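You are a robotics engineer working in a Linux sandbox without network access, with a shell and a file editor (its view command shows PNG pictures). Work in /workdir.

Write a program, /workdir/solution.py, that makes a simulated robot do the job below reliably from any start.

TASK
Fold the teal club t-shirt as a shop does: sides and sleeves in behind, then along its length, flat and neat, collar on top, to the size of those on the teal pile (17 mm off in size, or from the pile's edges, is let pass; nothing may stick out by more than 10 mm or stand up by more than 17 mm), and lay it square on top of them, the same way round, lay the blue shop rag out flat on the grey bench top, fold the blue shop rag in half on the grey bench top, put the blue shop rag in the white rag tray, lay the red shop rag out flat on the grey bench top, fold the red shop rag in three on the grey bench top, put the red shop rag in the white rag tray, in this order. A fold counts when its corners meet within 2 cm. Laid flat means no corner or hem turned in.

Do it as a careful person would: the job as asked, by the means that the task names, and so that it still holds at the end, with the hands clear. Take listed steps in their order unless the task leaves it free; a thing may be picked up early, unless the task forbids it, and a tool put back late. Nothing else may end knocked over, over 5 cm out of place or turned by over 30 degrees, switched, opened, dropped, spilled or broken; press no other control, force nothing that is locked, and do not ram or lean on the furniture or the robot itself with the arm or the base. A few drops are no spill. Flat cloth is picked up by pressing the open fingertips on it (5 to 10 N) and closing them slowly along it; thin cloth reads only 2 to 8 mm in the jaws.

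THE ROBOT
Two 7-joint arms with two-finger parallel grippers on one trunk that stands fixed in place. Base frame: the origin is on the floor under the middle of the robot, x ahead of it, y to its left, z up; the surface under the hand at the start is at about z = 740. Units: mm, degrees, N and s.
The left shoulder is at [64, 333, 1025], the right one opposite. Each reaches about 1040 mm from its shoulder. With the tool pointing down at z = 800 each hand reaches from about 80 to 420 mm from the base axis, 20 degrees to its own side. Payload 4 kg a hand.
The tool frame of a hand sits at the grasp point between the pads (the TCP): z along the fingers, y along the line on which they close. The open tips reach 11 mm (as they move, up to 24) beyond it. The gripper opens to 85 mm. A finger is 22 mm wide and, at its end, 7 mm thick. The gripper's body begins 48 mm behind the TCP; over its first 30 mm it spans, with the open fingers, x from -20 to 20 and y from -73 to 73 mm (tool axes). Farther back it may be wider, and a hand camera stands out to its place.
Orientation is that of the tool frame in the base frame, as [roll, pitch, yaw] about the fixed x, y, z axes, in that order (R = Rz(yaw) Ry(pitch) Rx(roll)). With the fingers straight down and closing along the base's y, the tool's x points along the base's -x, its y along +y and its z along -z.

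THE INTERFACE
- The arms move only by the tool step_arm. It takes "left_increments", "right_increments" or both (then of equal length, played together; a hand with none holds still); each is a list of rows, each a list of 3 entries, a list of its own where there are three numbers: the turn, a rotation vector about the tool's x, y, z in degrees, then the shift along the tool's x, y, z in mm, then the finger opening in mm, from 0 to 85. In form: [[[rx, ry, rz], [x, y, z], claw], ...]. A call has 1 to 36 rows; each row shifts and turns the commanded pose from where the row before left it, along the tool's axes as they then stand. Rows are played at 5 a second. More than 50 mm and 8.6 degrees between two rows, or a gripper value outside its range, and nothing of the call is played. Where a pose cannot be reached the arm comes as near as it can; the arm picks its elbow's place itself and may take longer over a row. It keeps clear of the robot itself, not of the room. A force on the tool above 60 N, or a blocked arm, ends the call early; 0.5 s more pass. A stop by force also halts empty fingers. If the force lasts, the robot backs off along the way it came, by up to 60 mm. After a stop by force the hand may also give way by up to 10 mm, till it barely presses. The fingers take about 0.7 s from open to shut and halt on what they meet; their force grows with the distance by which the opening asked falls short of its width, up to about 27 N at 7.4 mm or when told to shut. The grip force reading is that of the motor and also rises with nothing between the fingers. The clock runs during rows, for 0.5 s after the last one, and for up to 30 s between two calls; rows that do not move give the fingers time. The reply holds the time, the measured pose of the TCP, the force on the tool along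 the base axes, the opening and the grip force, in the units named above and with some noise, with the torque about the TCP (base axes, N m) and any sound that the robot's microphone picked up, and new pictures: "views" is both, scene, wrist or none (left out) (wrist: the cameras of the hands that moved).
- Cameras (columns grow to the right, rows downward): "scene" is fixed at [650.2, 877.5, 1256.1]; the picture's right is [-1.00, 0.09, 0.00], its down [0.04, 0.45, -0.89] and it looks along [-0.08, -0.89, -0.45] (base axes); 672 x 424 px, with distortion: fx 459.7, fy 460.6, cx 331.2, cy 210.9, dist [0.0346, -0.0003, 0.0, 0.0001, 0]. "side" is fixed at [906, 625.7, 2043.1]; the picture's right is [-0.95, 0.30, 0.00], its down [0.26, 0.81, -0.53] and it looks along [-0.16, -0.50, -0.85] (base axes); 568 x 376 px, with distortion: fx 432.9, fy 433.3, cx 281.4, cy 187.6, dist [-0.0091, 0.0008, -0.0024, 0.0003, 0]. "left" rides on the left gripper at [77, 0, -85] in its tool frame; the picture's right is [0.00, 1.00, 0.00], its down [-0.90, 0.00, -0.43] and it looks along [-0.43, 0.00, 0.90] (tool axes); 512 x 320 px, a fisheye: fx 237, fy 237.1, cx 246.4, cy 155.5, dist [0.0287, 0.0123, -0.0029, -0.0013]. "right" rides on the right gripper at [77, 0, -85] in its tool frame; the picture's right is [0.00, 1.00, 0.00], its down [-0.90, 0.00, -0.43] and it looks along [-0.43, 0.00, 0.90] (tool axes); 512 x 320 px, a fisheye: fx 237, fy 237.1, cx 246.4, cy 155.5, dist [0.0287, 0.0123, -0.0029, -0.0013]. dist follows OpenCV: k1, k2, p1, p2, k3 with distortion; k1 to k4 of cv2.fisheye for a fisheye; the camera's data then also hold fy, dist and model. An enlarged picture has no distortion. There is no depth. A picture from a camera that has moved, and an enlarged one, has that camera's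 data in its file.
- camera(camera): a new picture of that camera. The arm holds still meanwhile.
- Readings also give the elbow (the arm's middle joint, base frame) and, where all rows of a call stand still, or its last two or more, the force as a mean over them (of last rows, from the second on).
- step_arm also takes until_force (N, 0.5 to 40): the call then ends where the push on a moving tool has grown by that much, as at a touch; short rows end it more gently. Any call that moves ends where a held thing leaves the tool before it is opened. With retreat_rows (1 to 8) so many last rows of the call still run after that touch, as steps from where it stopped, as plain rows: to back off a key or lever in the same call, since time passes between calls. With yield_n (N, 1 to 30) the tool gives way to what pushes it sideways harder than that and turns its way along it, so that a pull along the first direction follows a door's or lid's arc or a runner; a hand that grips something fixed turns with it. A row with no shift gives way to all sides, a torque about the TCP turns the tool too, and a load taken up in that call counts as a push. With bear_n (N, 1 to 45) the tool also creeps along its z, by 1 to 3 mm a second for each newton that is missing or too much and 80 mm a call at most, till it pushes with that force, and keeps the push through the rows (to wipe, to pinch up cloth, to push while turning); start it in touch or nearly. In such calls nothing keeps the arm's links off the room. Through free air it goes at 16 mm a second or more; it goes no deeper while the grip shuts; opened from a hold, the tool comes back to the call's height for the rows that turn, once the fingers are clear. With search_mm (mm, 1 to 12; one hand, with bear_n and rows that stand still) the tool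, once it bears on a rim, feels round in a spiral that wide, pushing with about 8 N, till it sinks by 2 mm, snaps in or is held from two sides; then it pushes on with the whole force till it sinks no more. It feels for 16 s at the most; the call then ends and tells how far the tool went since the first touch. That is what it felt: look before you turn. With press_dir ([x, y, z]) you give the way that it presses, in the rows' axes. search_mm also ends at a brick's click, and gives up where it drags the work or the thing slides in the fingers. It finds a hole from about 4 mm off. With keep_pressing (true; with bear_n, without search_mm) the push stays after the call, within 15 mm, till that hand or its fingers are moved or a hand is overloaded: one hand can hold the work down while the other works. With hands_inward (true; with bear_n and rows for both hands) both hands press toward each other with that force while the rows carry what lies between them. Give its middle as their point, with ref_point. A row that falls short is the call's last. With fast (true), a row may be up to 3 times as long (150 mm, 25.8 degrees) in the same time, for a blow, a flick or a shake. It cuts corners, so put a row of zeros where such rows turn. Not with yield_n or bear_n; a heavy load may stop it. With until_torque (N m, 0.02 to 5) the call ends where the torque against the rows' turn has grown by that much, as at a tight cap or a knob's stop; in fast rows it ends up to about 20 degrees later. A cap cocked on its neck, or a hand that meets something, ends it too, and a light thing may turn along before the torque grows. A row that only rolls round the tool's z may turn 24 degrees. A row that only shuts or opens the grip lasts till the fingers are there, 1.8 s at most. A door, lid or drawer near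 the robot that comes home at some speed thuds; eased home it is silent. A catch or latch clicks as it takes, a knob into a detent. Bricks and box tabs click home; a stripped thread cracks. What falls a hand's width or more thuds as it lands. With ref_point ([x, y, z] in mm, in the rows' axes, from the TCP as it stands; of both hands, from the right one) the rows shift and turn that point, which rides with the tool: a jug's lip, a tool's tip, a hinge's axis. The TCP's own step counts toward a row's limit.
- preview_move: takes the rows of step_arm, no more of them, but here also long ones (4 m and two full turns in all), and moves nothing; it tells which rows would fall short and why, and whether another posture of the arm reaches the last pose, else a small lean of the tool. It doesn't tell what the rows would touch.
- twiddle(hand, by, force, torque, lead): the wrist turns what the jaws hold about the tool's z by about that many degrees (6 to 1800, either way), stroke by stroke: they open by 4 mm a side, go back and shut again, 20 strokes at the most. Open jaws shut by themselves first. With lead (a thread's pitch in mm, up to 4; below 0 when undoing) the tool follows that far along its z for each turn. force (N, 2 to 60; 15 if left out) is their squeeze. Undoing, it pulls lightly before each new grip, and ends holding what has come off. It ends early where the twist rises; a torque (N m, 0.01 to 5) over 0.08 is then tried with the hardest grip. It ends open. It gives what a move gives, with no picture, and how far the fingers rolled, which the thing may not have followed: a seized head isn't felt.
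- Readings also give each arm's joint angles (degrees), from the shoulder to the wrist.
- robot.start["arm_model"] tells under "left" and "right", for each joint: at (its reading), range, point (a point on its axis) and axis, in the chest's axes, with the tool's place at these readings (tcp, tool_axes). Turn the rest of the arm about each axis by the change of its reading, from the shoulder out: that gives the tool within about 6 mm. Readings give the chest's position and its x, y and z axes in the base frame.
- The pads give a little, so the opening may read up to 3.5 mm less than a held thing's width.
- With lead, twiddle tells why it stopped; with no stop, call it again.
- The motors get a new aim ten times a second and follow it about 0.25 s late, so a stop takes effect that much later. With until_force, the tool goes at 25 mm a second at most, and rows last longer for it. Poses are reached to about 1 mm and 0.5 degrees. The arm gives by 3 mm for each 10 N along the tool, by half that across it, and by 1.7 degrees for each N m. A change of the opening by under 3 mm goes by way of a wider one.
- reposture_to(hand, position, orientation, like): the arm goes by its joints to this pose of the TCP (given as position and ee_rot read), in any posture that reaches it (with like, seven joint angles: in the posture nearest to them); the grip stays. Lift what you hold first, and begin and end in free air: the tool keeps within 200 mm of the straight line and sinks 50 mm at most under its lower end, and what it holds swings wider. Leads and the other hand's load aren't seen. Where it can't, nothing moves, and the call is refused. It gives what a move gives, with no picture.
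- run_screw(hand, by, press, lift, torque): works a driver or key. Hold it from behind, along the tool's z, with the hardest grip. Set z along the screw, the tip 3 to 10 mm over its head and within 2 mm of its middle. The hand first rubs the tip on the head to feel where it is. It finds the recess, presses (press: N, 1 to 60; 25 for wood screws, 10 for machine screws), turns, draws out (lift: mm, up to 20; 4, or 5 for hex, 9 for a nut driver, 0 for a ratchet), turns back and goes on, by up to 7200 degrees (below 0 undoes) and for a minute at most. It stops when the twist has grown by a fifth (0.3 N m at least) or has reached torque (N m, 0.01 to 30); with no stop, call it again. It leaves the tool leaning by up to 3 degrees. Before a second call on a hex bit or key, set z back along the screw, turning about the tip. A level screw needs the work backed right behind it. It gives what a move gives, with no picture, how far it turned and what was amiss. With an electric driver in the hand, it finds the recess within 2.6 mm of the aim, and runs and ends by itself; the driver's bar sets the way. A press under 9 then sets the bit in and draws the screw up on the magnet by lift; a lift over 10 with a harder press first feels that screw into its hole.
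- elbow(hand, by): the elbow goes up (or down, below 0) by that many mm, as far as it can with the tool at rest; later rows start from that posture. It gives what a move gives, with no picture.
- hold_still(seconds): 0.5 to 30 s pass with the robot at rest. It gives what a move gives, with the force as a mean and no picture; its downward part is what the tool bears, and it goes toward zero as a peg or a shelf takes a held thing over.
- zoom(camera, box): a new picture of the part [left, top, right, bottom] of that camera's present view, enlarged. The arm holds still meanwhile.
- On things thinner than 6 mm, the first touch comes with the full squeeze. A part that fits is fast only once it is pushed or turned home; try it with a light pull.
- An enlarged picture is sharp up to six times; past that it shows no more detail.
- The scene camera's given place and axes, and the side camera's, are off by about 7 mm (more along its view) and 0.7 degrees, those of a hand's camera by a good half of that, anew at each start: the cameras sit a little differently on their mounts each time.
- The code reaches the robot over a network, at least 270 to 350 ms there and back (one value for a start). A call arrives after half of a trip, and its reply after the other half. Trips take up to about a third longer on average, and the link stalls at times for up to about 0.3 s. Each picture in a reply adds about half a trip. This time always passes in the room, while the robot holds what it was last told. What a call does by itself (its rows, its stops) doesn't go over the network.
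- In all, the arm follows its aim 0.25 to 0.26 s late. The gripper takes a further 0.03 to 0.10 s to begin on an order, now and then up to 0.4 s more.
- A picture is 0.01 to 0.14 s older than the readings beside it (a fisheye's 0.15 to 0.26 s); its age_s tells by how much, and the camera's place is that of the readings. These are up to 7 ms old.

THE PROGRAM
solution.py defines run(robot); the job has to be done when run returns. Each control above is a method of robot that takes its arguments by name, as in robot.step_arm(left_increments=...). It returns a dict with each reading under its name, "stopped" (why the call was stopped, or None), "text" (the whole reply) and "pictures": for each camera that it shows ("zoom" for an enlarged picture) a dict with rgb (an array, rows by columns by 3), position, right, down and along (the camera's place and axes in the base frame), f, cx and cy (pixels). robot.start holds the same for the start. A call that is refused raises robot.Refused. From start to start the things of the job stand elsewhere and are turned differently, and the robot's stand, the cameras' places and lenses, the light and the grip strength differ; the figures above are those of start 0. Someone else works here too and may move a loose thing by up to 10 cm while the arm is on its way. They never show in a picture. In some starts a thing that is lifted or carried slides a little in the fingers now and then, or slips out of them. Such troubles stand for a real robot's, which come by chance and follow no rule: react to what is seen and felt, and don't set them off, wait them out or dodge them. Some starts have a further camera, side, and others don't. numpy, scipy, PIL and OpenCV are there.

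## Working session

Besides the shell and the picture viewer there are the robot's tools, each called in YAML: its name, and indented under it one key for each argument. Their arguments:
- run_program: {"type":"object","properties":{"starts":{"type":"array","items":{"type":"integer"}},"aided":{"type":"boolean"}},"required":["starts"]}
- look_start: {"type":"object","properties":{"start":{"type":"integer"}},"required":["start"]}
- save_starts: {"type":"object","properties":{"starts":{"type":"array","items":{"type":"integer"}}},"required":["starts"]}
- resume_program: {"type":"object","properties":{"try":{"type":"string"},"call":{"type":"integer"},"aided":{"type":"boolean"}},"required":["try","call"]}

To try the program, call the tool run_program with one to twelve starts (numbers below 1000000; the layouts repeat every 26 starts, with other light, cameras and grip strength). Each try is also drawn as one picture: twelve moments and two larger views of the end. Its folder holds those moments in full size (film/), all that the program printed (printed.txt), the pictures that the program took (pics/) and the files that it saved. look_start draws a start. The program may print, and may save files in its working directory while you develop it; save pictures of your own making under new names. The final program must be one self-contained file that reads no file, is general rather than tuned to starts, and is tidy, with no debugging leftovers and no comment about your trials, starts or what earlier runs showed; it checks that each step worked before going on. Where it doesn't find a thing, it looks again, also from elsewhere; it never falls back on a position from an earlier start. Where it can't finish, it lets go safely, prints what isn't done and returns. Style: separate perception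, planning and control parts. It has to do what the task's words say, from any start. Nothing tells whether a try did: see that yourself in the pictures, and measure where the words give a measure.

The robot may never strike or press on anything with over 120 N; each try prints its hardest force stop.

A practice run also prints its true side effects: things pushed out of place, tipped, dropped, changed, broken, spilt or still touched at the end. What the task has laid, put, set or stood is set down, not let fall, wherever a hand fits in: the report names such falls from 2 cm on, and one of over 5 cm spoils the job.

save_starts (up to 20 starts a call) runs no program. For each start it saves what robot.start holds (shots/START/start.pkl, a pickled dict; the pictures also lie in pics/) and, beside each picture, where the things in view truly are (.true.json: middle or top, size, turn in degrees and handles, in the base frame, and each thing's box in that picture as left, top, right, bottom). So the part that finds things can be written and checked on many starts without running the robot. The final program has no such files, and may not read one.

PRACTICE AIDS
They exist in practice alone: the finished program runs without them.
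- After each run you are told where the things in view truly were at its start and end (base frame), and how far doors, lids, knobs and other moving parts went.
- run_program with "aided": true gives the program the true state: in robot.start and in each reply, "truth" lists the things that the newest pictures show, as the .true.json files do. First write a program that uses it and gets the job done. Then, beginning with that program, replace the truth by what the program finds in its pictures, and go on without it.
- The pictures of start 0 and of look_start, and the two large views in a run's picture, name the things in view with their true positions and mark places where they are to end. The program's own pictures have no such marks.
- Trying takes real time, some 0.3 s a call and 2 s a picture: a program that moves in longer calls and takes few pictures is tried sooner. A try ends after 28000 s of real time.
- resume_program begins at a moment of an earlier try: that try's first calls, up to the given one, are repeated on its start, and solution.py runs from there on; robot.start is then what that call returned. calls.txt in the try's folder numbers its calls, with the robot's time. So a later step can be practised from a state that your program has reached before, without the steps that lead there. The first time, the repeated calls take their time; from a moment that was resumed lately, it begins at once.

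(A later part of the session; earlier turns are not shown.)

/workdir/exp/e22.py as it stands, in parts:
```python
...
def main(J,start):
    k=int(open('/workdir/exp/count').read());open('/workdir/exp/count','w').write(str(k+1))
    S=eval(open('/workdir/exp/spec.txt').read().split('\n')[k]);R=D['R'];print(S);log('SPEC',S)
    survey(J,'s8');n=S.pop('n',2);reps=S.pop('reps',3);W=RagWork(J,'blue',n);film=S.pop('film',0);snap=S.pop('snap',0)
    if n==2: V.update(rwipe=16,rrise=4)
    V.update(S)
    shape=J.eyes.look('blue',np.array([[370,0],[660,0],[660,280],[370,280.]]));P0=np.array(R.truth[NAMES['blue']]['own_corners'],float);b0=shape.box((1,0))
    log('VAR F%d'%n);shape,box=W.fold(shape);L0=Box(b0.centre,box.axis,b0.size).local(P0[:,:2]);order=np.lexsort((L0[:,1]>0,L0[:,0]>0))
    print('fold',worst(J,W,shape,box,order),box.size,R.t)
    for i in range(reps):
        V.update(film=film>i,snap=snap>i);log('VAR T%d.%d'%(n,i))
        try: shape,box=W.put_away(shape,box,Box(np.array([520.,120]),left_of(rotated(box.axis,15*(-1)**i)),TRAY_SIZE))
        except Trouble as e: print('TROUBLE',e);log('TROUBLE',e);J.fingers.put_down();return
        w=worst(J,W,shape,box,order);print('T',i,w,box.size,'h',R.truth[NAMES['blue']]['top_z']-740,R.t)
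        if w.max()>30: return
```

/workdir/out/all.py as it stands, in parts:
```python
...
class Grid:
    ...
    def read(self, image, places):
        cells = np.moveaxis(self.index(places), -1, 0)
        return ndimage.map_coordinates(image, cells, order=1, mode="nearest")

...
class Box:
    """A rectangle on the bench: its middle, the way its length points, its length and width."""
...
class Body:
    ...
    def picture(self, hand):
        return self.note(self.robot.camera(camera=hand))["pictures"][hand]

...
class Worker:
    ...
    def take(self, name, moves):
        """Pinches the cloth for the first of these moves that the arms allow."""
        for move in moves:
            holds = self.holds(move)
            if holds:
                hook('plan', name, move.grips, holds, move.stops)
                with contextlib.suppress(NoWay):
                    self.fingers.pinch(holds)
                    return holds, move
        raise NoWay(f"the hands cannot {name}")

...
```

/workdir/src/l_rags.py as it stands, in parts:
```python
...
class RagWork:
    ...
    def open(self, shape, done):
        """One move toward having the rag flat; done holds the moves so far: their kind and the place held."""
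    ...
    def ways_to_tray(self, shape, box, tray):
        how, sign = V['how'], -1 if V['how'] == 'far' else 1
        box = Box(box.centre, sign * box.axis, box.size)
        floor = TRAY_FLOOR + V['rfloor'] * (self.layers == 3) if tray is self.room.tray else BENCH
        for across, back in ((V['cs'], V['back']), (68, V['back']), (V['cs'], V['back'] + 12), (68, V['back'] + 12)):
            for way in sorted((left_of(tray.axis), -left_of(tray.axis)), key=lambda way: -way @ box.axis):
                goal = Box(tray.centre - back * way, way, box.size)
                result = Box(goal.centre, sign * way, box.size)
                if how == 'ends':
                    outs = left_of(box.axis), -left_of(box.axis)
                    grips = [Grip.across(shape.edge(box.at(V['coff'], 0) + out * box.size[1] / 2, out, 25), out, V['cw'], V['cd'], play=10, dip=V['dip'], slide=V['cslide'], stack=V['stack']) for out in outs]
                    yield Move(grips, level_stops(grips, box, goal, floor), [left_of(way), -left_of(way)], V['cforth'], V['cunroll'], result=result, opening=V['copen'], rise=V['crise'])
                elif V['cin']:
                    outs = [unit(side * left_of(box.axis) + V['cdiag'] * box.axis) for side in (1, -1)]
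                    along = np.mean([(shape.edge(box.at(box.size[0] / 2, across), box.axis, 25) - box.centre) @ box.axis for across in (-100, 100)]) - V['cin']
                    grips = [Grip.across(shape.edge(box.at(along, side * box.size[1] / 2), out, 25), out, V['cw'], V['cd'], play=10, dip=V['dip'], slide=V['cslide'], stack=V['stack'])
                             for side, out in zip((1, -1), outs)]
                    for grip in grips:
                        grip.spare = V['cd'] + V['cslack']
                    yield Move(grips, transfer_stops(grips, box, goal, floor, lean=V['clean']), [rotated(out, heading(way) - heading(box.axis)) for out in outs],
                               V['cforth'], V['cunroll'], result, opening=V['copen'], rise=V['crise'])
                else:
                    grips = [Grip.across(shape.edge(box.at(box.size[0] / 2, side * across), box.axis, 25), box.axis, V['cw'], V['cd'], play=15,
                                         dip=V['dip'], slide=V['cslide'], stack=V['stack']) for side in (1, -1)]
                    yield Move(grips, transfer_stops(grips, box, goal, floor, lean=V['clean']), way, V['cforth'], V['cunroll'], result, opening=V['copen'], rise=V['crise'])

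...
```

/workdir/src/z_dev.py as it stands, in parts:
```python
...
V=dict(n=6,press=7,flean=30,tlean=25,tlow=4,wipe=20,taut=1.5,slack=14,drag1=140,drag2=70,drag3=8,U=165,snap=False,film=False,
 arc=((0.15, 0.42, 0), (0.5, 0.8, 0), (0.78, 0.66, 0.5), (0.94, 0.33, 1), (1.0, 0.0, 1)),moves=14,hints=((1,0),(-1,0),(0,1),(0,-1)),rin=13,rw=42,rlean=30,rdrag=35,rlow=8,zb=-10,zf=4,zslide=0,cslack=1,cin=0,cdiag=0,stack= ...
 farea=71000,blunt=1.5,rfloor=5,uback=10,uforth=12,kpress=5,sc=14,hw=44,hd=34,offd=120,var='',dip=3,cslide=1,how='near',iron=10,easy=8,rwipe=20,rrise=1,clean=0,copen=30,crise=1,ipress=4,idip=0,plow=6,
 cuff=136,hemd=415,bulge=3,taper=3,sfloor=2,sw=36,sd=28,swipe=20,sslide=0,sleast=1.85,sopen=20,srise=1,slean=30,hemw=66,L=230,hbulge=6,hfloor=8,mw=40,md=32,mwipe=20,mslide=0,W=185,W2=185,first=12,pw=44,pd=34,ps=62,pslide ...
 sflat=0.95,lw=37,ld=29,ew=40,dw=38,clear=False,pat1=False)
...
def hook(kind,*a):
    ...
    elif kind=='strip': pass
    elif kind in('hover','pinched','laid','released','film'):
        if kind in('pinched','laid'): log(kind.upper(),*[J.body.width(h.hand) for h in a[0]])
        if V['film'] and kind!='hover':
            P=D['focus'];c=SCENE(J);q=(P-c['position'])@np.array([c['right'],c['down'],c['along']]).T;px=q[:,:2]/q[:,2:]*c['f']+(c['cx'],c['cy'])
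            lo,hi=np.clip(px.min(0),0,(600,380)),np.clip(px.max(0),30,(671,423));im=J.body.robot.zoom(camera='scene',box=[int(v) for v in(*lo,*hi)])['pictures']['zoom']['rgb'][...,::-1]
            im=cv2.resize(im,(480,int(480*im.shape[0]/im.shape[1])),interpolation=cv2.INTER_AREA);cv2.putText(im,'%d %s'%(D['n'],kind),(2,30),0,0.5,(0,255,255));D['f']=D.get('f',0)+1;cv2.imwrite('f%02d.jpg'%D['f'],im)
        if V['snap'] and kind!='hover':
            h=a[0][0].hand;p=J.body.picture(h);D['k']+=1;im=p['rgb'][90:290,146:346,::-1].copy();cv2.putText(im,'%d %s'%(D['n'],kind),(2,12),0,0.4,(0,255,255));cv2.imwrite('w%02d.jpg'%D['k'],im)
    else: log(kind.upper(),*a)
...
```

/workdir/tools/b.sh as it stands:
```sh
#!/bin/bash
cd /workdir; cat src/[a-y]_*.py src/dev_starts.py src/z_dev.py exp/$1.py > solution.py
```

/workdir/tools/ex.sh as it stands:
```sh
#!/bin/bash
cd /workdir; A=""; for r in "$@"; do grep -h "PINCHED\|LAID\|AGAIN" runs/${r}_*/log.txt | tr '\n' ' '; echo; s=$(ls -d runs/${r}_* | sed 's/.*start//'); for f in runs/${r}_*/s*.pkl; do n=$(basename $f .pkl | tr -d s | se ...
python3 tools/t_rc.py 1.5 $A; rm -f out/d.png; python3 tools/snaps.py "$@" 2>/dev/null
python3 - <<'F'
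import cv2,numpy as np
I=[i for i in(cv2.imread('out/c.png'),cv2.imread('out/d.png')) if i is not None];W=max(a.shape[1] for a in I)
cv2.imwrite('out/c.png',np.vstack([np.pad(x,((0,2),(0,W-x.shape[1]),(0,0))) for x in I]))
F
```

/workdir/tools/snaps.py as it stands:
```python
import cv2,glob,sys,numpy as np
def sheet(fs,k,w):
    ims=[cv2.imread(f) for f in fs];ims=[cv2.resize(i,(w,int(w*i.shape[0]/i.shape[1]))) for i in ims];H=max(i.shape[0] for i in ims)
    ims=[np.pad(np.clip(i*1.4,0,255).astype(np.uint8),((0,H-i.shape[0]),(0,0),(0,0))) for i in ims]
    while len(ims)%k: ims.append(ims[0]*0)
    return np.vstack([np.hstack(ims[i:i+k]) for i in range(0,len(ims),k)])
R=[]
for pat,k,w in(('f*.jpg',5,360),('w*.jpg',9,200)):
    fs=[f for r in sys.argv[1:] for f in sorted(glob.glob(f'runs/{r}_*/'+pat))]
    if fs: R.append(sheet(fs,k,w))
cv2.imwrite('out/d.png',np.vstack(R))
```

View /workdir/out/c.png

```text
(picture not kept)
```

```bash
cd /workdir; cat exp/count; wc -l exp/spec.txt; python3 - <<'E'
p='src/l_rags.py';s=open(p).read()
old="""                             for side, out in zip((1, -1), outs)]
"""
assert old in s
s=s.replace(old,old+"""                    for grip in grips:
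                        grip.spare = V['cd'] + V['cslack']
""")
open(p,'w').write(s)
p='src/z_dev.py';s=open(p).read()
s=s.replace("cin=0,cdiag=0,","cslack=1,cin=0,cdiag=0,")
open(p,'w').write(s)
E
cat >> exp/spec.txt <<'E'
dict(n=3,hints=((-1,0),),how='near',cin=25,cw=44,cd=34,cslide=1,dip=4.5,cunroll=False,cforth=22,copen=20,crise=1,drag3=15,reps=2,snap=1)
dict(n=2,hints=((-1,0),),how='near',cin=30,cw=44,cd=34,cslide=1,dip=3.2,cunroll=False,cforth=22,copen=20,crise=1,drag3=20,reps=3)
dict(n=3,hints=((-1,0),),how='far',cin=27,cw=44,cd=34,cslide=1,dip=4.5,cunroll=False,cforth=22,copen=20,crise=1,drag3=15,reps=2,snap=1)
E
tools/b.sh e22
```

```text
88 exp/spec.txt
```

resume_program:
  try: "026_start8"
  call: 72
  aided: true

```text
start 8: the program ran to its end; ended at 238 s after 20 calls; force stops 0; side effects: none; picture: runs/035_start8/film.png
truly, at the start (base frame, mm): teal club t-shirt middle [430.0, 137.0, 772.0], its own corners (two of the hem, then the upper outer ends) [[428.0, 216.0, 741.0], [434.0, 144.0, 741.0], [330.0, 91.0, 741.0], [509.0, 189.0, 741.0]], the middle of its top edge [405.0, 54.0, 745.0], 21% lying open; blue shop rag middle [636.0, 497.0, 765.0], its own corners [[679.0, 426.0, 741.0], [665.0, 538.0, 741.0], [529.0, 528.0, 786.0], [575.0, 391.0, 750.0]], 27% lying open; grey bench top top [610.0, 90.0, 740.0], turned -90.0 degrees; white rag tray top [328.0, -214.0, 744.0], turned 87.0 degrees; red shop rag middle [587.0, -344.0, 761.0], its own corners [[575.0, -344.0, 741.0], [520.0, -306.0, 761.0], [517.0, -348.0, 768.0], [706.0, -402.0, 752.0]], 22% lying open; white rag tray middle [328.0, -214.0, 754.0], turned 87.0 degrees
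truly, at the end (base frame, mm): teal club t-shirt middle [817.0, 67.0, 754.0], its own corners (two of the hem, then the upper outer ends) [[801.0, 102.0, 748.0], [759.0, -142.0, 742.0], [823.0, -85.0, 757.0], [853.0, 268.0, 741.0]], the middle of its top edge [896.0, 40.0, 742.0], 40% lying open; blue shop rag middle [498.0, 131.0, 745.0], its own corners [[368.0, 241.0, 741.0], [430.0, 229.0, 745.0], [539.0, -19.0, 756.0], [569.0, 90.0, 741.0]], 46% lying open; grey bench top top [610.0, 90.0, 740.0], turned -90.0 degrees; white rag tray top [328.0, -214.0, 744.0], turned 87.0 degrees; red shop rag middle [587.0, -344.0, 761.0], its own corners [[575.0, -344.0, 741.0], [520.0, -306.0, 761.0], [517.0, -348.0, 768.0], [706.0, -402.0, 752.0]], 22% lying open; white rag tray middle [328.0, -214.0, 754.0], turned 87.0 degrees
{'n': 3, 'hints': ((-1, 0),), 'how': 'near', 'cin': 25, 'cw': 44, 'cd': 34, 'cslide': 1, 'dip': 4.5, 'cunroll': False, 'cforth': 22, 'copen': 20, 'crise': 1, 'drag3': 15, 'reps': 2, 'snap': 1}
fold [ 5.7 20.  21.7 19.6] [ 86.6 288.3] 212.3
T 0 [ 25.9  51.9  86.5 119.3] [115.8 296.2] h 30.0 237.0
```

resume_program:
  try: "026_start8"
  call: 72
  aided: true

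```text
start 8: the program ran to its end; ended at 273 s after 28 calls; force stops 0; side effects: none; picture: runs/036_start8/film.png
truly, at the start (base frame, mm): teal club t-shirt middle [430.0, 137.0, 772.0], its own corners (two of the hem, then the upper outer ends) [[428.0, 216.0, 741.0], [434.0, 144.0, 741.0], [330.0, 91.0, 741.0], [509.0, 189.0, 741.0]], the middle of its top edge [405.0, 54.0, 745.0], 21% lying open; blue shop rag middle [636.0, 497.0, 765.0], its own corners [[679.0, 426.0, 741.0], [665.0, 538.0, 741.0], [529.0, 528.0, 786.0], [575.0, 391.0, 750.0]], 27% lying open; grey bench top top [610.0, 90.0, 740.0], turned -90.0 degrees; white rag tray top [328.0, -214.0, 744.0], turned 87.0 degrees; red shop rag middle [587.0, -344.0, 761.0], its own corners [[575.0, -344.0, 741.0], [520.0, -306.0, 761.0], [517.0, -348.0, 768.0], [706.0, -402.0, 752.0]], 22% lying open; white rag tray middle [328.0, -214.0, 754.0], turned 87.0 degrees
truly, at the end (base frame, mm): teal club t-shirt middle [817.0, 67.0, 754.0], its own corners (two of the hem, then the upper outer ends) [[801.0, 102.0, 748.0], [759.0, -142.0, 742.0], [823.0, -85.0, 757.0], [853.0, 268.0, 741.0]], the middle of its top edge [896.0, 40.0, 742.0], 40% lying open; blue shop rag middle [507.0, 120.0, 744.0], its own corners [[449.0, 265.0, 744.0], [444.0, 247.0, 742.0], [477.0, -26.0, 743.0], [447.0, -7.0, 741.0]], 50% lying open; grey bench top top [610.0, 90.0, 740.0], turned -90.0 degrees; white rag tray top [328.0, -214.0, 744.0], turned 87.0 degrees; red shop rag middle [587.0, -344.0, 761.0], its own corners [[575.0, -344.0, 741.0], [520.0, -306.0, 761.0], [517.0, -348.0, 768.0], [706.0, -402.0, 752.0]], 22% lying open; white rag tray middle [328.0, -214.0, 754.0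], turned 87.0 degrees; folded club t-shirt middle [465.0, 477.0, 771.0], turned -90.0 degrees
{'n': 2, 'hints': ((-1, 0),), 'how': 'near', 'cin': 30, 'cw': 44, 'cd': 34, 'cslide': 1, 'dip': 3.2, 'cunroll': False, 'cforth': 22, 'copen': 20, 'crise': 1, 'drag3': 20, 'reps': 3}
fold [3.6 3.6] [136.8 276.1] 219.3
T 0 [27.3  5.4] [134.2 273.6] h 19.0 246.2
T 1 [35.5 18.7] [136.5 274.7] h 20.0 271.6
```

resume_program:
  try: "026_start8"
  call: 72
  aided: true

```text
start 8: the program ran to its end; ended at 266 s after 27 calls; force stops 0; side effects: none; picture: runs/037_start8/film.png
truly, at the start (base frame, mm): teal club t-shirt middle [430.0, 137.0, 772.0], its own corners (two of the hem, then the upper outer ends) [[428.0, 216.0, 741.0], [434.0, 144.0, 741.0], [330.0, 91.0, 741.0], [509.0, 189.0, 741.0]], the middle of its top edge [405.0, 54.0, 745.0], 21% lying open; blue shop rag middle [636.0, 497.0, 765.0], its own corners [[679.0, 426.0, 741.0], [665.0, 538.0, 741.0], [529.0, 528.0, 786.0], [575.0, 391.0, 750.0]], 27% lying open; grey bench top top [610.0, 90.0, 740.0], turned -90.0 degrees; white rag tray top [328.0, -214.0, 744.0], turned 87.0 degrees; red shop rag middle [587.0, -344.0, 761.0], its own corners [[575.0, -344.0, 741.0], [520.0, -306.0, 761.0], [517.0, -348.0, 768.0], [706.0, -402.0, 752.0]], 22% lying open; white rag tray middle [328.0, -214.0, 754.0], turned 87.0 degrees
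truly, at the end (base frame, mm): teal club t-shirt middle [817.0, 67.0, 754.0], its own corners (two of the hem, then the upper outer ends) [[801.0, 102.0, 748.0], [759.0, -142.0, 742.0], [823.0, -85.0, 757.0], [853.0, 268.0, 741.0]], the middle of its top edge [896.0, 40.0, 742.0], 40% lying open; blue shop rag middle [522.0, 114.0, 743.0], its own corners [[574.0, 250.0, 741.0], [475.0, 249.0, 746.0], [478.0, -16.0, 757.0], [575.0, -24.0, 747.0]], 39% lying open; grey bench top top [610.0, 90.0, 740.0], turned -90.0 degrees; white rag tray top [328.0, -214.0, 744.0], turned 87.0 degrees; red shop rag middle [587.0, -344.0, 761.0], its own corners [[575.0, -344.0, 741.0], [520.0, -306.0, 761.0], [517.0, -348.0, 768.0], [706.0, -402.0, 752.0]], 22% lying open; white rag tray middle [328.0, -214.0, 754.0], turned 87.0 degrees; folded club t-shirt middle [465.0, 477.0, 771.0], turned -90.0 degrees
{'n': 3, 'hints': ((-1, 0),), 'how': 'far', 'cin': 27, 'cw': 44, 'cd': 34, 'cslide': 1, 'dip': 4.5, 'cunroll': False, 'cforth': 22, 'copen': 20, 'crise': 1, 'drag3': 15, 'reps': 2, 'snap': 1}
fold [ 7.7 11.6  8.   5.4] [ 85.7 280.3] 216.2
T 0 [16.5  1.3  7.8  2.5] [103.7 275.1] h 23.0 241.3
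T 1 [10.7  4.   3.9  3.2] [104.1 277.7] h 22.0 264.8
```

```bash
cd /workdir; tools/ex.sh 035 036 037
```

```text
PINCHED 2.3 2.4 LAID 2.3 2.4 PINCHED 3.8 3.5 LAID 3.2 2.4 
PINCHED 2.4 2.4 LAID 2.4 2.4 PINCHED 2.4 3.3 LAID 2.4 3.0 PINCHED 2.9 2.7 LAID 2.9 2.7 
PINCHED 2.4 6.6 LAID 2.4 2.3 PINCHED 6.4 2.9 LAID 2.8 2.9 PINCHED 3.8 3.0 LAID 3.8 3.0 
```

View /workdir/out/c.png

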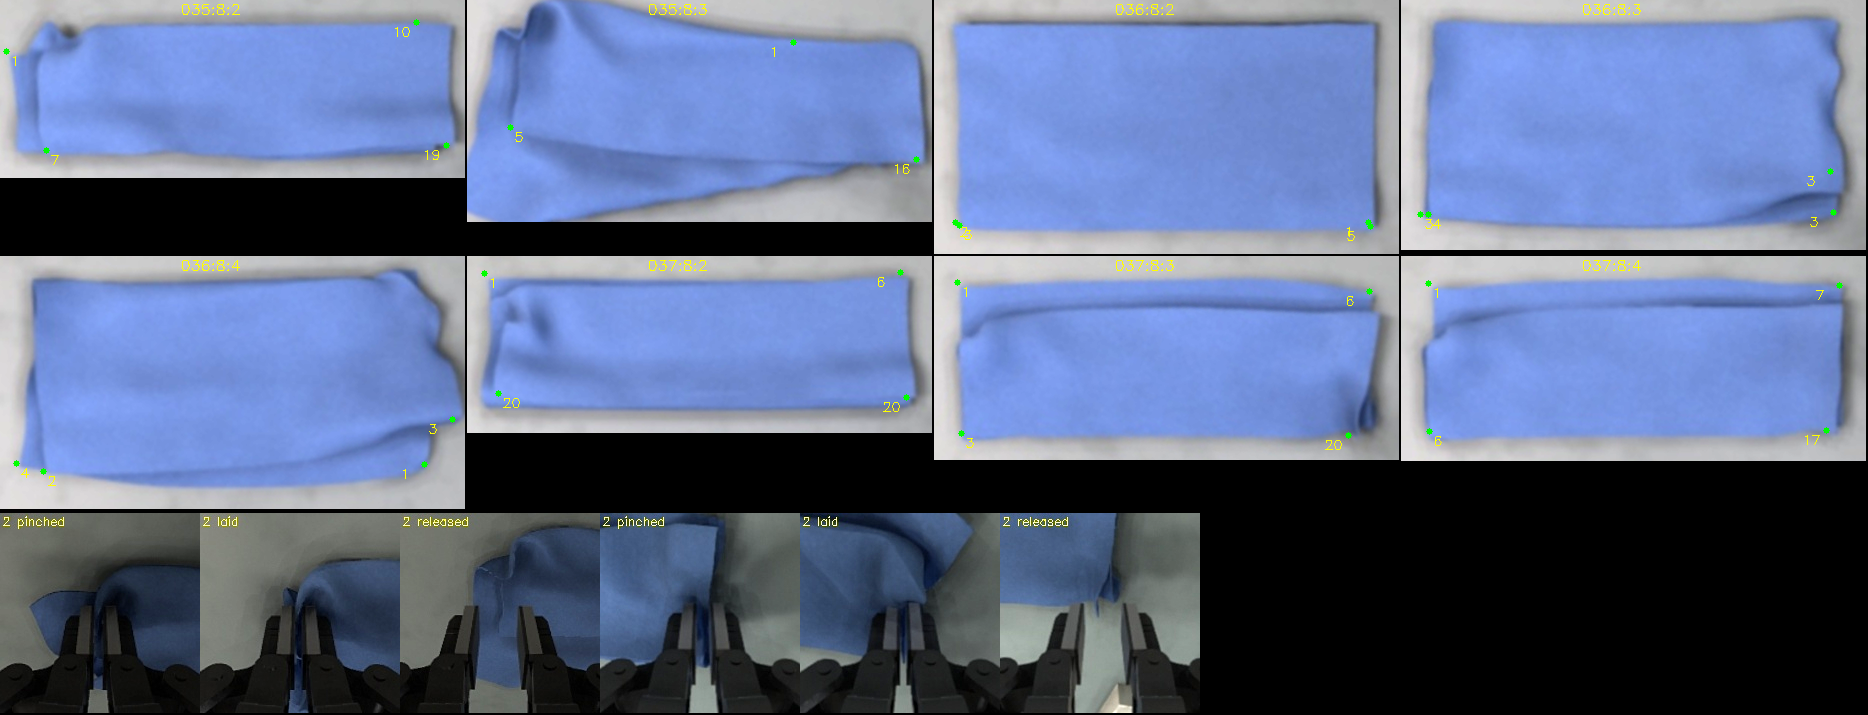

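```bash
cd /workdir; python3 - <<'E'
p='exp/e22.py';s=open(p).read()
s=s.replace("snap=S.pop('snap',0)","snap=S.pop('snap',0);tray=S.pop('tray',0);V['snap']=S.pop('fsnap',0)")
s=s.replace("Box(np.array([520.,120])","None if tray and i==reps-1 else Box(np.array([520.,120])")
s=s.replace("hook('plan'","hook('plan'")
open(p,'w').write(s)
p='src/z_dev.py';s=open(p).read()
s=s.replace("h=a[0][0].hand;p=J.body.picture(h);D['k']+=1;im=p['rgb'][90:290,146:346,::-1].copy();cv2.putText(im,'%d %s'%(D['n'],kind),(2,12),0,0.4,(0,255,255));cv2.imwrite('w%02d.jpg'%D['k'],im)",
"for h in [x.hand for x in a[0]][:int(V['snap'])]: p=J.body.picture(h);D['k']+=1;im=p['rgb'][70:290,136:356,::-1].copy();cv2.putText(im,'%d %s %s'%(D['n'],kind,h),(2,12),0,0.4,(0,255,255));cv2.imwrite('w%02d.jpg'%D['k'],im)")
open(p,'w').write(s)
E
cat >> exp/spec.txt <<'E'
dict(n=3,hints=((-1,0),),zf=8,rwipe=16,rrise=4,zb=-16,fsnap=2,how='far',cin=27,cw=44,cd=34,cslide=1,dip=4.5,cunroll=False,cforth=22,copen=20,crise=1,drag3=15,reps=1,tray=1)
dict(n=2,hints=((-1,0),),how='far',cin=26,cw=44,cd=34,cslide=1,dip=3.2,cunroll=False,cforth=26,copen=14,crise=0,drag3=15,reps=2,tray=1,tlow=3)
dict(n=3,hints=((1,0),),zf=8,rwipe=10,rrise=4,zb=-20,flean=15,how='far',cin=24,cw=44,cd=34,cslide=1,dip=4.5,cunroll=False,cforth=22,copen=20,crise=1,drag3=5,reps=1,fsnap=2)
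E
tools/b.sh e22
```

```text
(no output)
```

resume_program:
  try: "026_start8"
  call: 72
  aided: true

```text
start 8: the program ran to its end; ended at 256 s after 30 calls; force stops 0; side effects: none; picture: runs/038_start8/film.png
truly, at the start (base frame, mm): teal club t-shirt middle [430.0, 137.0, 772.0], its own corners (two of the hem, then the upper outer ends) [[428.0, 216.0, 741.0], [434.0, 144.0, 741.0], [330.0, 91.0, 741.0], [509.0, 189.0, 741.0]], the middle of its top edge [405.0, 54.0, 745.0], 21% lying open; blue shop rag middle [636.0, 497.0, 765.0], its own corners [[679.0, 426.0, 741.0], [665.0, 538.0, 741.0], [529.0, 528.0, 786.0], [575.0, 391.0, 750.0]], 27% lying open; grey bench top top [610.0, 90.0, 740.0], turned -90.0 degrees; white rag tray top [328.0, -214.0, 744.0], turned 87.0 degrees; red shop rag middle [587.0, -344.0, 761.0], its own corners [[575.0, -344.0, 741.0], [520.0, -306.0, 761.0], [517.0, -348.0, 768.0], [706.0, -402.0, 752.0]], 22% lying open; white rag tray middle [328.0, -214.0, 754.0], turned 87.0 degrees
truly, at the end (base frame, mm): teal club t-shirt middle [817.0, 67.0, 754.0], its own corners (two of the hem, then the upper outer ends) [[801.0, 102.0, 748.0], [759.0, -142.0, 742.0], [823.0, -85.0, 757.0], [853.0, 268.0, 741.0]], the middle of its top edge [896.0, 40.0, 742.0], 40% lying open; blue shop rag middle [363.0, -197.0, 752.0], its own corners [[349.0, -67.0, 767.0], [304.0, -86.0, 769.0], [287.0, -347.0, 754.0], [492.0, -250.0, 748.0]], 55% lying open; grey bench top top [610.0, 90.0, 740.0], turned -90.0 degrees; white rag tray top [328.0, -214.0, 744.0], turned 87.0 degrees; red shop rag middle [587.0, -344.0, 761.0], its own corners [[575.0, -344.0, 741.0], [520.0, -306.0, 761.0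], [517.0, -348.0, 768.0], [706.0, -402.0, 752.0]], 22% lying open; white rag tray middle [328.0, -214.0, 754.0], turned 87.0 degrees; folded club t-shirt middle [465.0, 477.0, 771.0], turned -90.0 degrees; folded club t-shirt middle [476.0, 479.0, 750.0], turned -93.0 degrees
{'n': 3, 'hints': ((-1, 0),), 'zf': 8, 'rwipe': 16, 'rrise': 4, 'zb': -16, 'fsnap': 2, 'how': 'far', 'cin': 27, 'cw': 44, 'cd': 34, 'cslide': 1, 'dip': 4.5, 'cunroll': False, 'cforth': 22, 'copen': 20, 'crise': 1, 'drag3': 15, 'reps': 1, 'tray': 1}
fold [11.5 13.1  8.5  6.3] [ 92.9 281.2] 218.9
T 0 [20.  24.9 92.8 86.1] [156.7 270.6] h 31.0 255.2
```

resume_program:
  try: "026_start8"
  call: 72
  aided: true

```text
start 8: the program ran to its end; ended at 247 s after 20 calls; force stops 0; side effects: none; picture: runs/039_start8/film.png
truly, at the start (base frame, mm): teal club t-shirt middle [430.0, 137.0, 772.0], its own corners (two of the hem, then the upper outer ends) [[428.0, 216.0, 741.0], [434.0, 144.0, 741.0], [330.0, 91.0, 741.0], [509.0, 189.0, 741.0]], the middle of its top edge [405.0, 54.0, 745.0], 21% lying open; blue shop rag middle [636.0, 497.0, 765.0], its own corners [[679.0, 426.0, 741.0], [665.0, 538.0, 741.0], [529.0, 528.0, 786.0], [575.0, 391.0, 750.0]], 27% lying open; grey bench top top [610.0, 90.0, 740.0], turned -90.0 degrees; white rag tray top [328.0, -214.0, 744.0], turned 87.0 degrees; red shop rag middle [587.0, -344.0, 761.0], its own corners [[575.0, -344.0, 741.0], [520.0, -306.0, 761.0], [517.0, -348.0, 768.0], [706.0, -402.0, 752.0]], 22% lying open; white rag tray middle [328.0, -214.0, 754.0], turned 87.0 degrees
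truly, at the end (base frame, mm): teal club t-shirt middle [817.0, 67.0, 754.0], its own corners (two of the hem, then the upper outer ends) [[801.0, 102.0, 748.0], [759.0, -142.0, 742.0], [823.0, -85.0, 757.0], [853.0, 268.0, 741.0]], the middle of its top edge [896.0, 40.0, 742.0], 40% lying open; blue shop rag middle [521.0, 155.0, 746.0], its own corners [[413.0, 224.0, 747.0], [406.0, 231.0, 741.0], [501.0, -10.0, 741.0], [539.0, 49.0, 741.0]], 51% lying open; grey bench top top [610.0, 90.0, 740.0], turned -90.0 degrees; white rag tray top [328.0, -214.0, 744.0], turned 87.0 degrees; red shop rag middle [587.0, -344.0, 761.0], its own corners [[575.0, -344.0, 741.0], [520.0, -306.0, 761.0], [517.0, -348.0, 768.0], [706.0, -402.0, 752.0]], 22% lying open; white rag tray middle [328.0, -214.0, 754.0], turned 87.0 degrees; folded club t-shirt middle [465.0, 477.0, 771.0], turned -90.0 degrees
{'n': 2, 'hints': ((-1, 0),), 'how': 'far', 'cin': 26, 'cw': 44, 'cd': 34, 'cslide': 1, 'dip': 3.2, 'cunroll': False, 'cforth': 26, 'copen': 14, 'crise': 0, 'drag3': 15, 'reps': 2, 'tray': 1, 'tlow': 3}
fold [4.1 4.5] [137.  276.4] 220.6
T 0 [70.2  9.9] [146.1 255.3] h 32.0 246.2
```

resume_program:
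  try: "026_start8"
  call: 72
  aided: true

```text
start 8: the program ran to its end; ended at 256 s after 26 calls; force stops 0; side effects: none; picture: runs/040_start8/film.png
truly, at the start (base frame, mm): teal club t-shirt middle [430.0, 137.0, 772.0], its own corners (two of the hem, then the upper outer ends) [[428.0, 216.0, 741.0], [434.0, 144.0, 741.0], [330.0, 91.0, 741.0], [509.0, 189.0, 741.0]], the middle of its top edge [405.0, 54.0, 745.0], 21% lying open; blue shop rag middle [636.0, 497.0, 765.0], its own corners [[679.0, 426.0, 741.0], [665.0, 538.0, 741.0], [529.0, 528.0, 786.0], [575.0, 391.0, 750.0]], 27% lying open; grey bench top top [610.0, 90.0, 740.0], turned -90.0 degrees; white rag tray top [328.0, -214.0, 744.0], turned 87.0 degrees; red shop rag middle [587.0, -344.0, 761.0], its own corners [[575.0, -344.0, 741.0], [520.0, -306.0, 761.0], [517.0, -348.0, 768.0], [706.0, -402.0, 752.0]], 22% lying open; white rag tray middle [328.0, -214.0, 754.0], turned 87.0 degrees
truly, at the end (base frame, mm): teal club t-shirt middle [817.0, 67.0, 754.0], its own corners (two of the hem, then the upper outer ends) [[801.0, 102.0, 748.0], [759.0, -142.0, 742.0], [823.0, -85.0, 757.0], [853.0, 268.0, 741.0]], the middle of its top edge [896.0, 40.0, 742.0], 40% lying open; blue shop rag middle [510.0, 119.0, 744.0], its own corners [[506.0, 261.0, 758.0], [439.0, 229.0, 741.0], [551.0, -18.0, 741.0], [570.0, 1.0, 756.0]], 38% lying open; grey bench top top [610.0, 90.0, 740.0], turned -90.0 degrees; white rag tray top [328.0, -214.0, 744.0], turned 87.0 degrees; red shop rag middle [587.0, -344.0, 761.0], its own corners [[575.0, -344.0, 741.0], [520.0, -306.0, 761.0], [517.0, -348.0, 768.0], [706.0, -402.0, 752.0]], 22% lying open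; white rag tray middle [328.0, -214.0, 754.0], turned 87.0 degrees
{'n': 3, 'hints': ((1, 0),), 'zf': 8, 'rwipe': 10, 'rrise': 4, 'zb': -20, 'flean': 15, 'how': 'far', 'cin': 24, 'cw': 44, 'cd': 34, 'cslide': 1, 'dip': 4.5, 'cunroll': False, 'cforth': 22, 'copen': 20, 'crise': 1, 'drag3': 5, 'reps': 1, 'fsnap': 2}
fold [10.1 20.9 19.7 52.5] [ 98.3 282.3] 231.2
T 0 [12.3 17.5 20.  60.5] [ 99.1 275.5] h 27.0 254.9
```

```bash
cd /workdir; tools/ex.sh 038 039 040
```

```text
PINCHED 2.4 6.8 LAID 2.4 2.2 PINCHED 2.4 7.4 LAID 2.4 2.7 
PINCHED 2.3 2.4 LAID 2.3 2.4 PINCHED 2.9 6.1 LAID 2.6 5.8 
AGAIN [('right', 1.5)] PINCHED 2.5 2.6 LAID 2.5 2.6 PINCHED 4.1 3.7 LAID 3.2 2.9 
```

View /workdir/out/c.png

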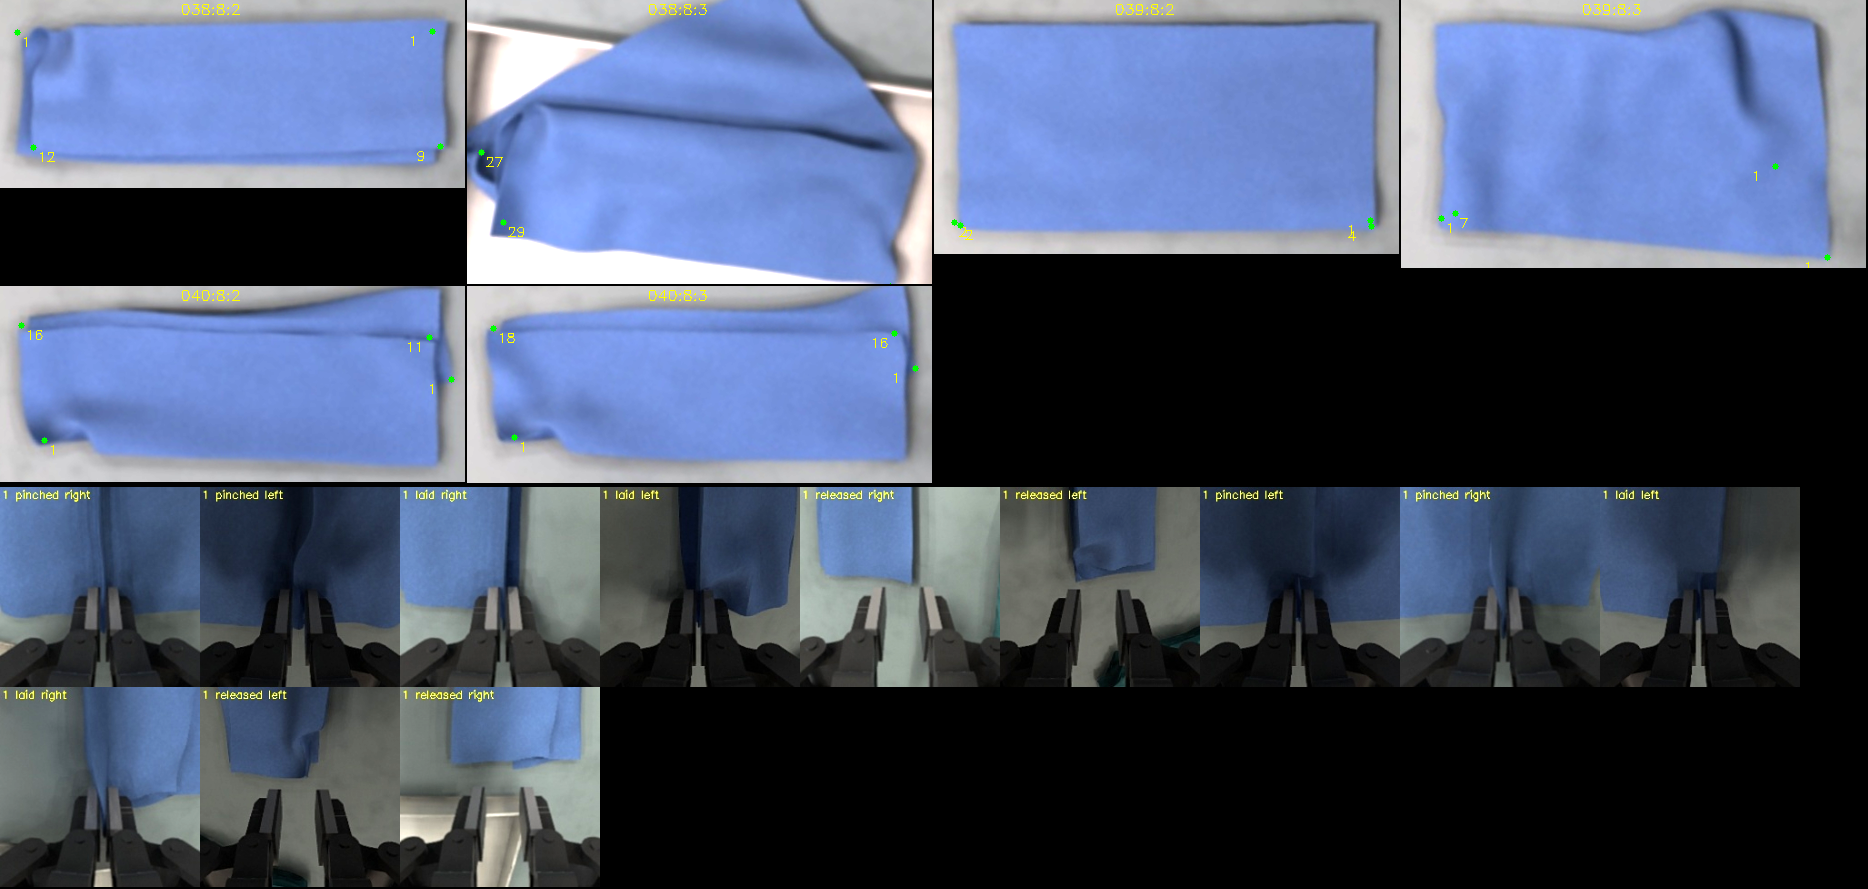

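```bash
cd /workdir; cat >> exp/spec.txt <<'E'
dict(n=2,hints=((-1,0),),how='near',cin=12,cw=46,cd=36,cslide=1,dip=3.2,cunroll=False,cforth=24,copen=18,crise=1,drag3=20,reps=3,tray=1)
dict(n=3,hints=((-1,0),),zf=6,rwipe=16,rrise=3,zb=-12,how='far',cin=11,cw=46,cd=36,cslide=1,dip=4.5,cunroll=False,cforth=24,copen=18,crise=1,drag3=12,reps=3,tray=1)
E
```

```text
(no output)
```

resume_program:
  try: "026_start8"
  call: 72
  aided: true

```text
start 8: the program ran to its end; ended at 246 s after 20 calls; force stops 0; side effects: none; picture: runs/041_start8/film.png
truly, at the start (base frame, mm): teal club t-shirt middle [430.0, 137.0, 772.0], its own corners (two of the hem, then the upper outer ends) [[428.0, 216.0, 741.0], [434.0, 144.0, 741.0], [330.0, 91.0, 741.0], [509.0, 189.0, 741.0]], the middle of its top edge [405.0, 54.0, 745.0], 21% lying open; blue shop rag middle [636.0, 497.0, 765.0], its own corners [[679.0, 426.0, 741.0], [665.0, 538.0, 741.0], [529.0, 528.0, 786.0], [575.0, 391.0, 750.0]], 27% lying open; grey bench top top [610.0, 90.0, 740.0], turned -90.0 degrees; white rag tray top [328.0, -214.0, 744.0], turned 87.0 degrees; red shop rag middle [587.0, -344.0, 761.0], its own corners [[575.0, -344.0, 741.0], [520.0, -306.0, 761.0], [517.0, -348.0, 768.0], [706.0, -402.0, 752.0]], 22% lying open; white rag tray middle [328.0, -214.0, 754.0], turned 87.0 degrees
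truly, at the end (base frame, mm): teal club t-shirt middle [817.0, 67.0, 754.0], its own corners (two of the hem, then the upper outer ends) [[801.0, 102.0, 748.0], [759.0, -142.0, 742.0], [823.0, -85.0, 757.0], [853.0, 268.0, 741.0]], the middle of its top edge [896.0, 40.0, 742.0], 40% lying open; blue shop rag middle [510.0, 115.0, 744.0], its own corners [[412.0, 242.0, 742.0], [425.0, 212.0, 743.0], [514.0, -42.0, 741.0], [484.0, -24.0, 741.0]], 52% lying open; grey bench top top [610.0, 90.0, 740.0], turned -90.0 degrees; white rag tray top [328.0, -214.0, 744.0], turned 87.0 degrees; red shop rag middle [587.0, -344.0, 761.0], its own corners [[575.0, -344.0, 741.0], [520.0, -306.0, 761.0], [517.0, -348.0, 768.0], [706.0, -402.0, 752.0]], 22% lying open; white rag tray middle [328.0, -214.0, 754.0], turned 87.0 degrees
{'n': 2, 'hints': ((-1, 0),), 'how': 'near', 'cin': 12, 'cw': 46, 'cd': 36, 'cslide': 1, 'dip': 3.2, 'cunroll': False, 'cforth': 24, 'copen': 18, 'crise': 1, 'drag3': 20, 'reps': 3, 'tray': 1}
fold [4.1 4.5] [136.6 276.3] 218.0
T 0 [35.  32.7] [134.7 289.6] h 26.0 244.7
```

resume_program:
  try: "026_start8"
  call: 72
  aided: true

```text
start 8: the program ran to its end; ended at 266 s after 27 calls; force stops 0; side effects: none; picture: runs/042_start8/film.png
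truly, at the start (base frame, mm): teal club t-shirt middle [430.0, 137.0, 772.0], its own corners (two of the hem, then the upper outer ends) [[428.0, 216.0, 741.0], [434.0, 144.0, 741.0], [330.0, 91.0, 741.0], [509.0, 189.0, 741.0]], the middle of its top edge [405.0, 54.0, 745.0], 21% lying open; blue shop rag middle [636.0, 497.0, 765.0], its own corners [[679.0, 426.0, 741.0], [665.0, 538.0, 741.0], [529.0, 528.0, 786.0], [575.0, 391.0, 750.0]], 27% lying open; grey bench top top [610.0, 90.0, 740.0], turned -90.0 degrees; white rag tray top [328.0, -214.0, 744.0], turned 87.0 degrees; red shop rag middle [587.0, -344.0, 761.0], its own corners [[575.0, -344.0, 741.0], [520.0, -306.0, 761.0], [517.0, -348.0, 768.0], [706.0, -402.0, 752.0]], 22% lying open; white rag tray middle [328.0, -214.0, 754.0], turned 87.0 degrees
truly, at the end (base frame, mm): teal club t-shirt middle [817.0, 67.0, 754.0], its own corners (two of the hem, then the upper outer ends) [[801.0, 102.0, 748.0], [759.0, -142.0, 742.0], [823.0, -85.0, 757.0], [853.0, 268.0, 741.0]], the middle of its top edge [896.0, 40.0, 742.0], 40% lying open; blue shop rag middle [533.0, 113.0, 745.0], its own corners [[544.0, 257.0, 741.0], [478.0, 238.0, 744.0], [504.0, -24.0, 764.0], [570.0, -14.0, 741.0]], 37% lying open; grey bench top top [610.0, 90.0, 740.0], turned -90.0 degrees; white rag tray top [328.0, -214.0, 744.0], turned 87.0 degrees; red shop rag middle [587.0, -344.0, 761.0], its own corners [[575.0, -344.0, 741.0], [520.0, -306.0, 761.0], [517.0, -348.0, 768.0], [706.0, -402.0, 752.0]], 22% lying open; white rag tray middle [328.0, -214.0, 754.0], turned 87.0 degrees; folded club t-shirt middle [465.0, 477.0, 771.0], turned -90.0 degrees
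{'n': 3, 'hints': ((-1, 0),), 'zf': 6, 'rwipe': 16, 'rrise': 3, 'zb': -12, 'how': 'far', 'cin': 11, 'cw': 46, 'cd': 36, 'cslide': 1, 'dip': 4.5, 'cunroll': False, 'cforth': 24, 'copen': 18, 'crise': 1, 'drag3': 12, 'reps': 3, 'tray': 1}
fold [ 9.2 16.3 18.4 20.5] [ 88.2 286.9] 211.9
T 0 [17.3 13.7 16.2 25.3] [ 90.5 283.5] h 23.0 241.0
T 1 [16.9 13.8 21.9 35.6] [ 94.4 282.7] h 24.0 265.0
```

```bash
cd /workdir; tools/ex.sh 041 042
```

```text
PINCHED 2.7 2.4 LAID 2.6 2.4 PINCHED 2.5 2.7 LAID 2.5 2.6 
PINCHED 2.3 2.4 LAID 2.3 2.4 AGAIN [('right', 1.8)] PINCHED 3.3 3.4 LAID 3.3 3.3 PINCHED 2.8 7.8 LAID 2.8 2.4 [ WARN:0@0.018] global loadsave.cpp:275 findDecoder imread_('out/d.png'): can't open/read file: check file path/integrity
```

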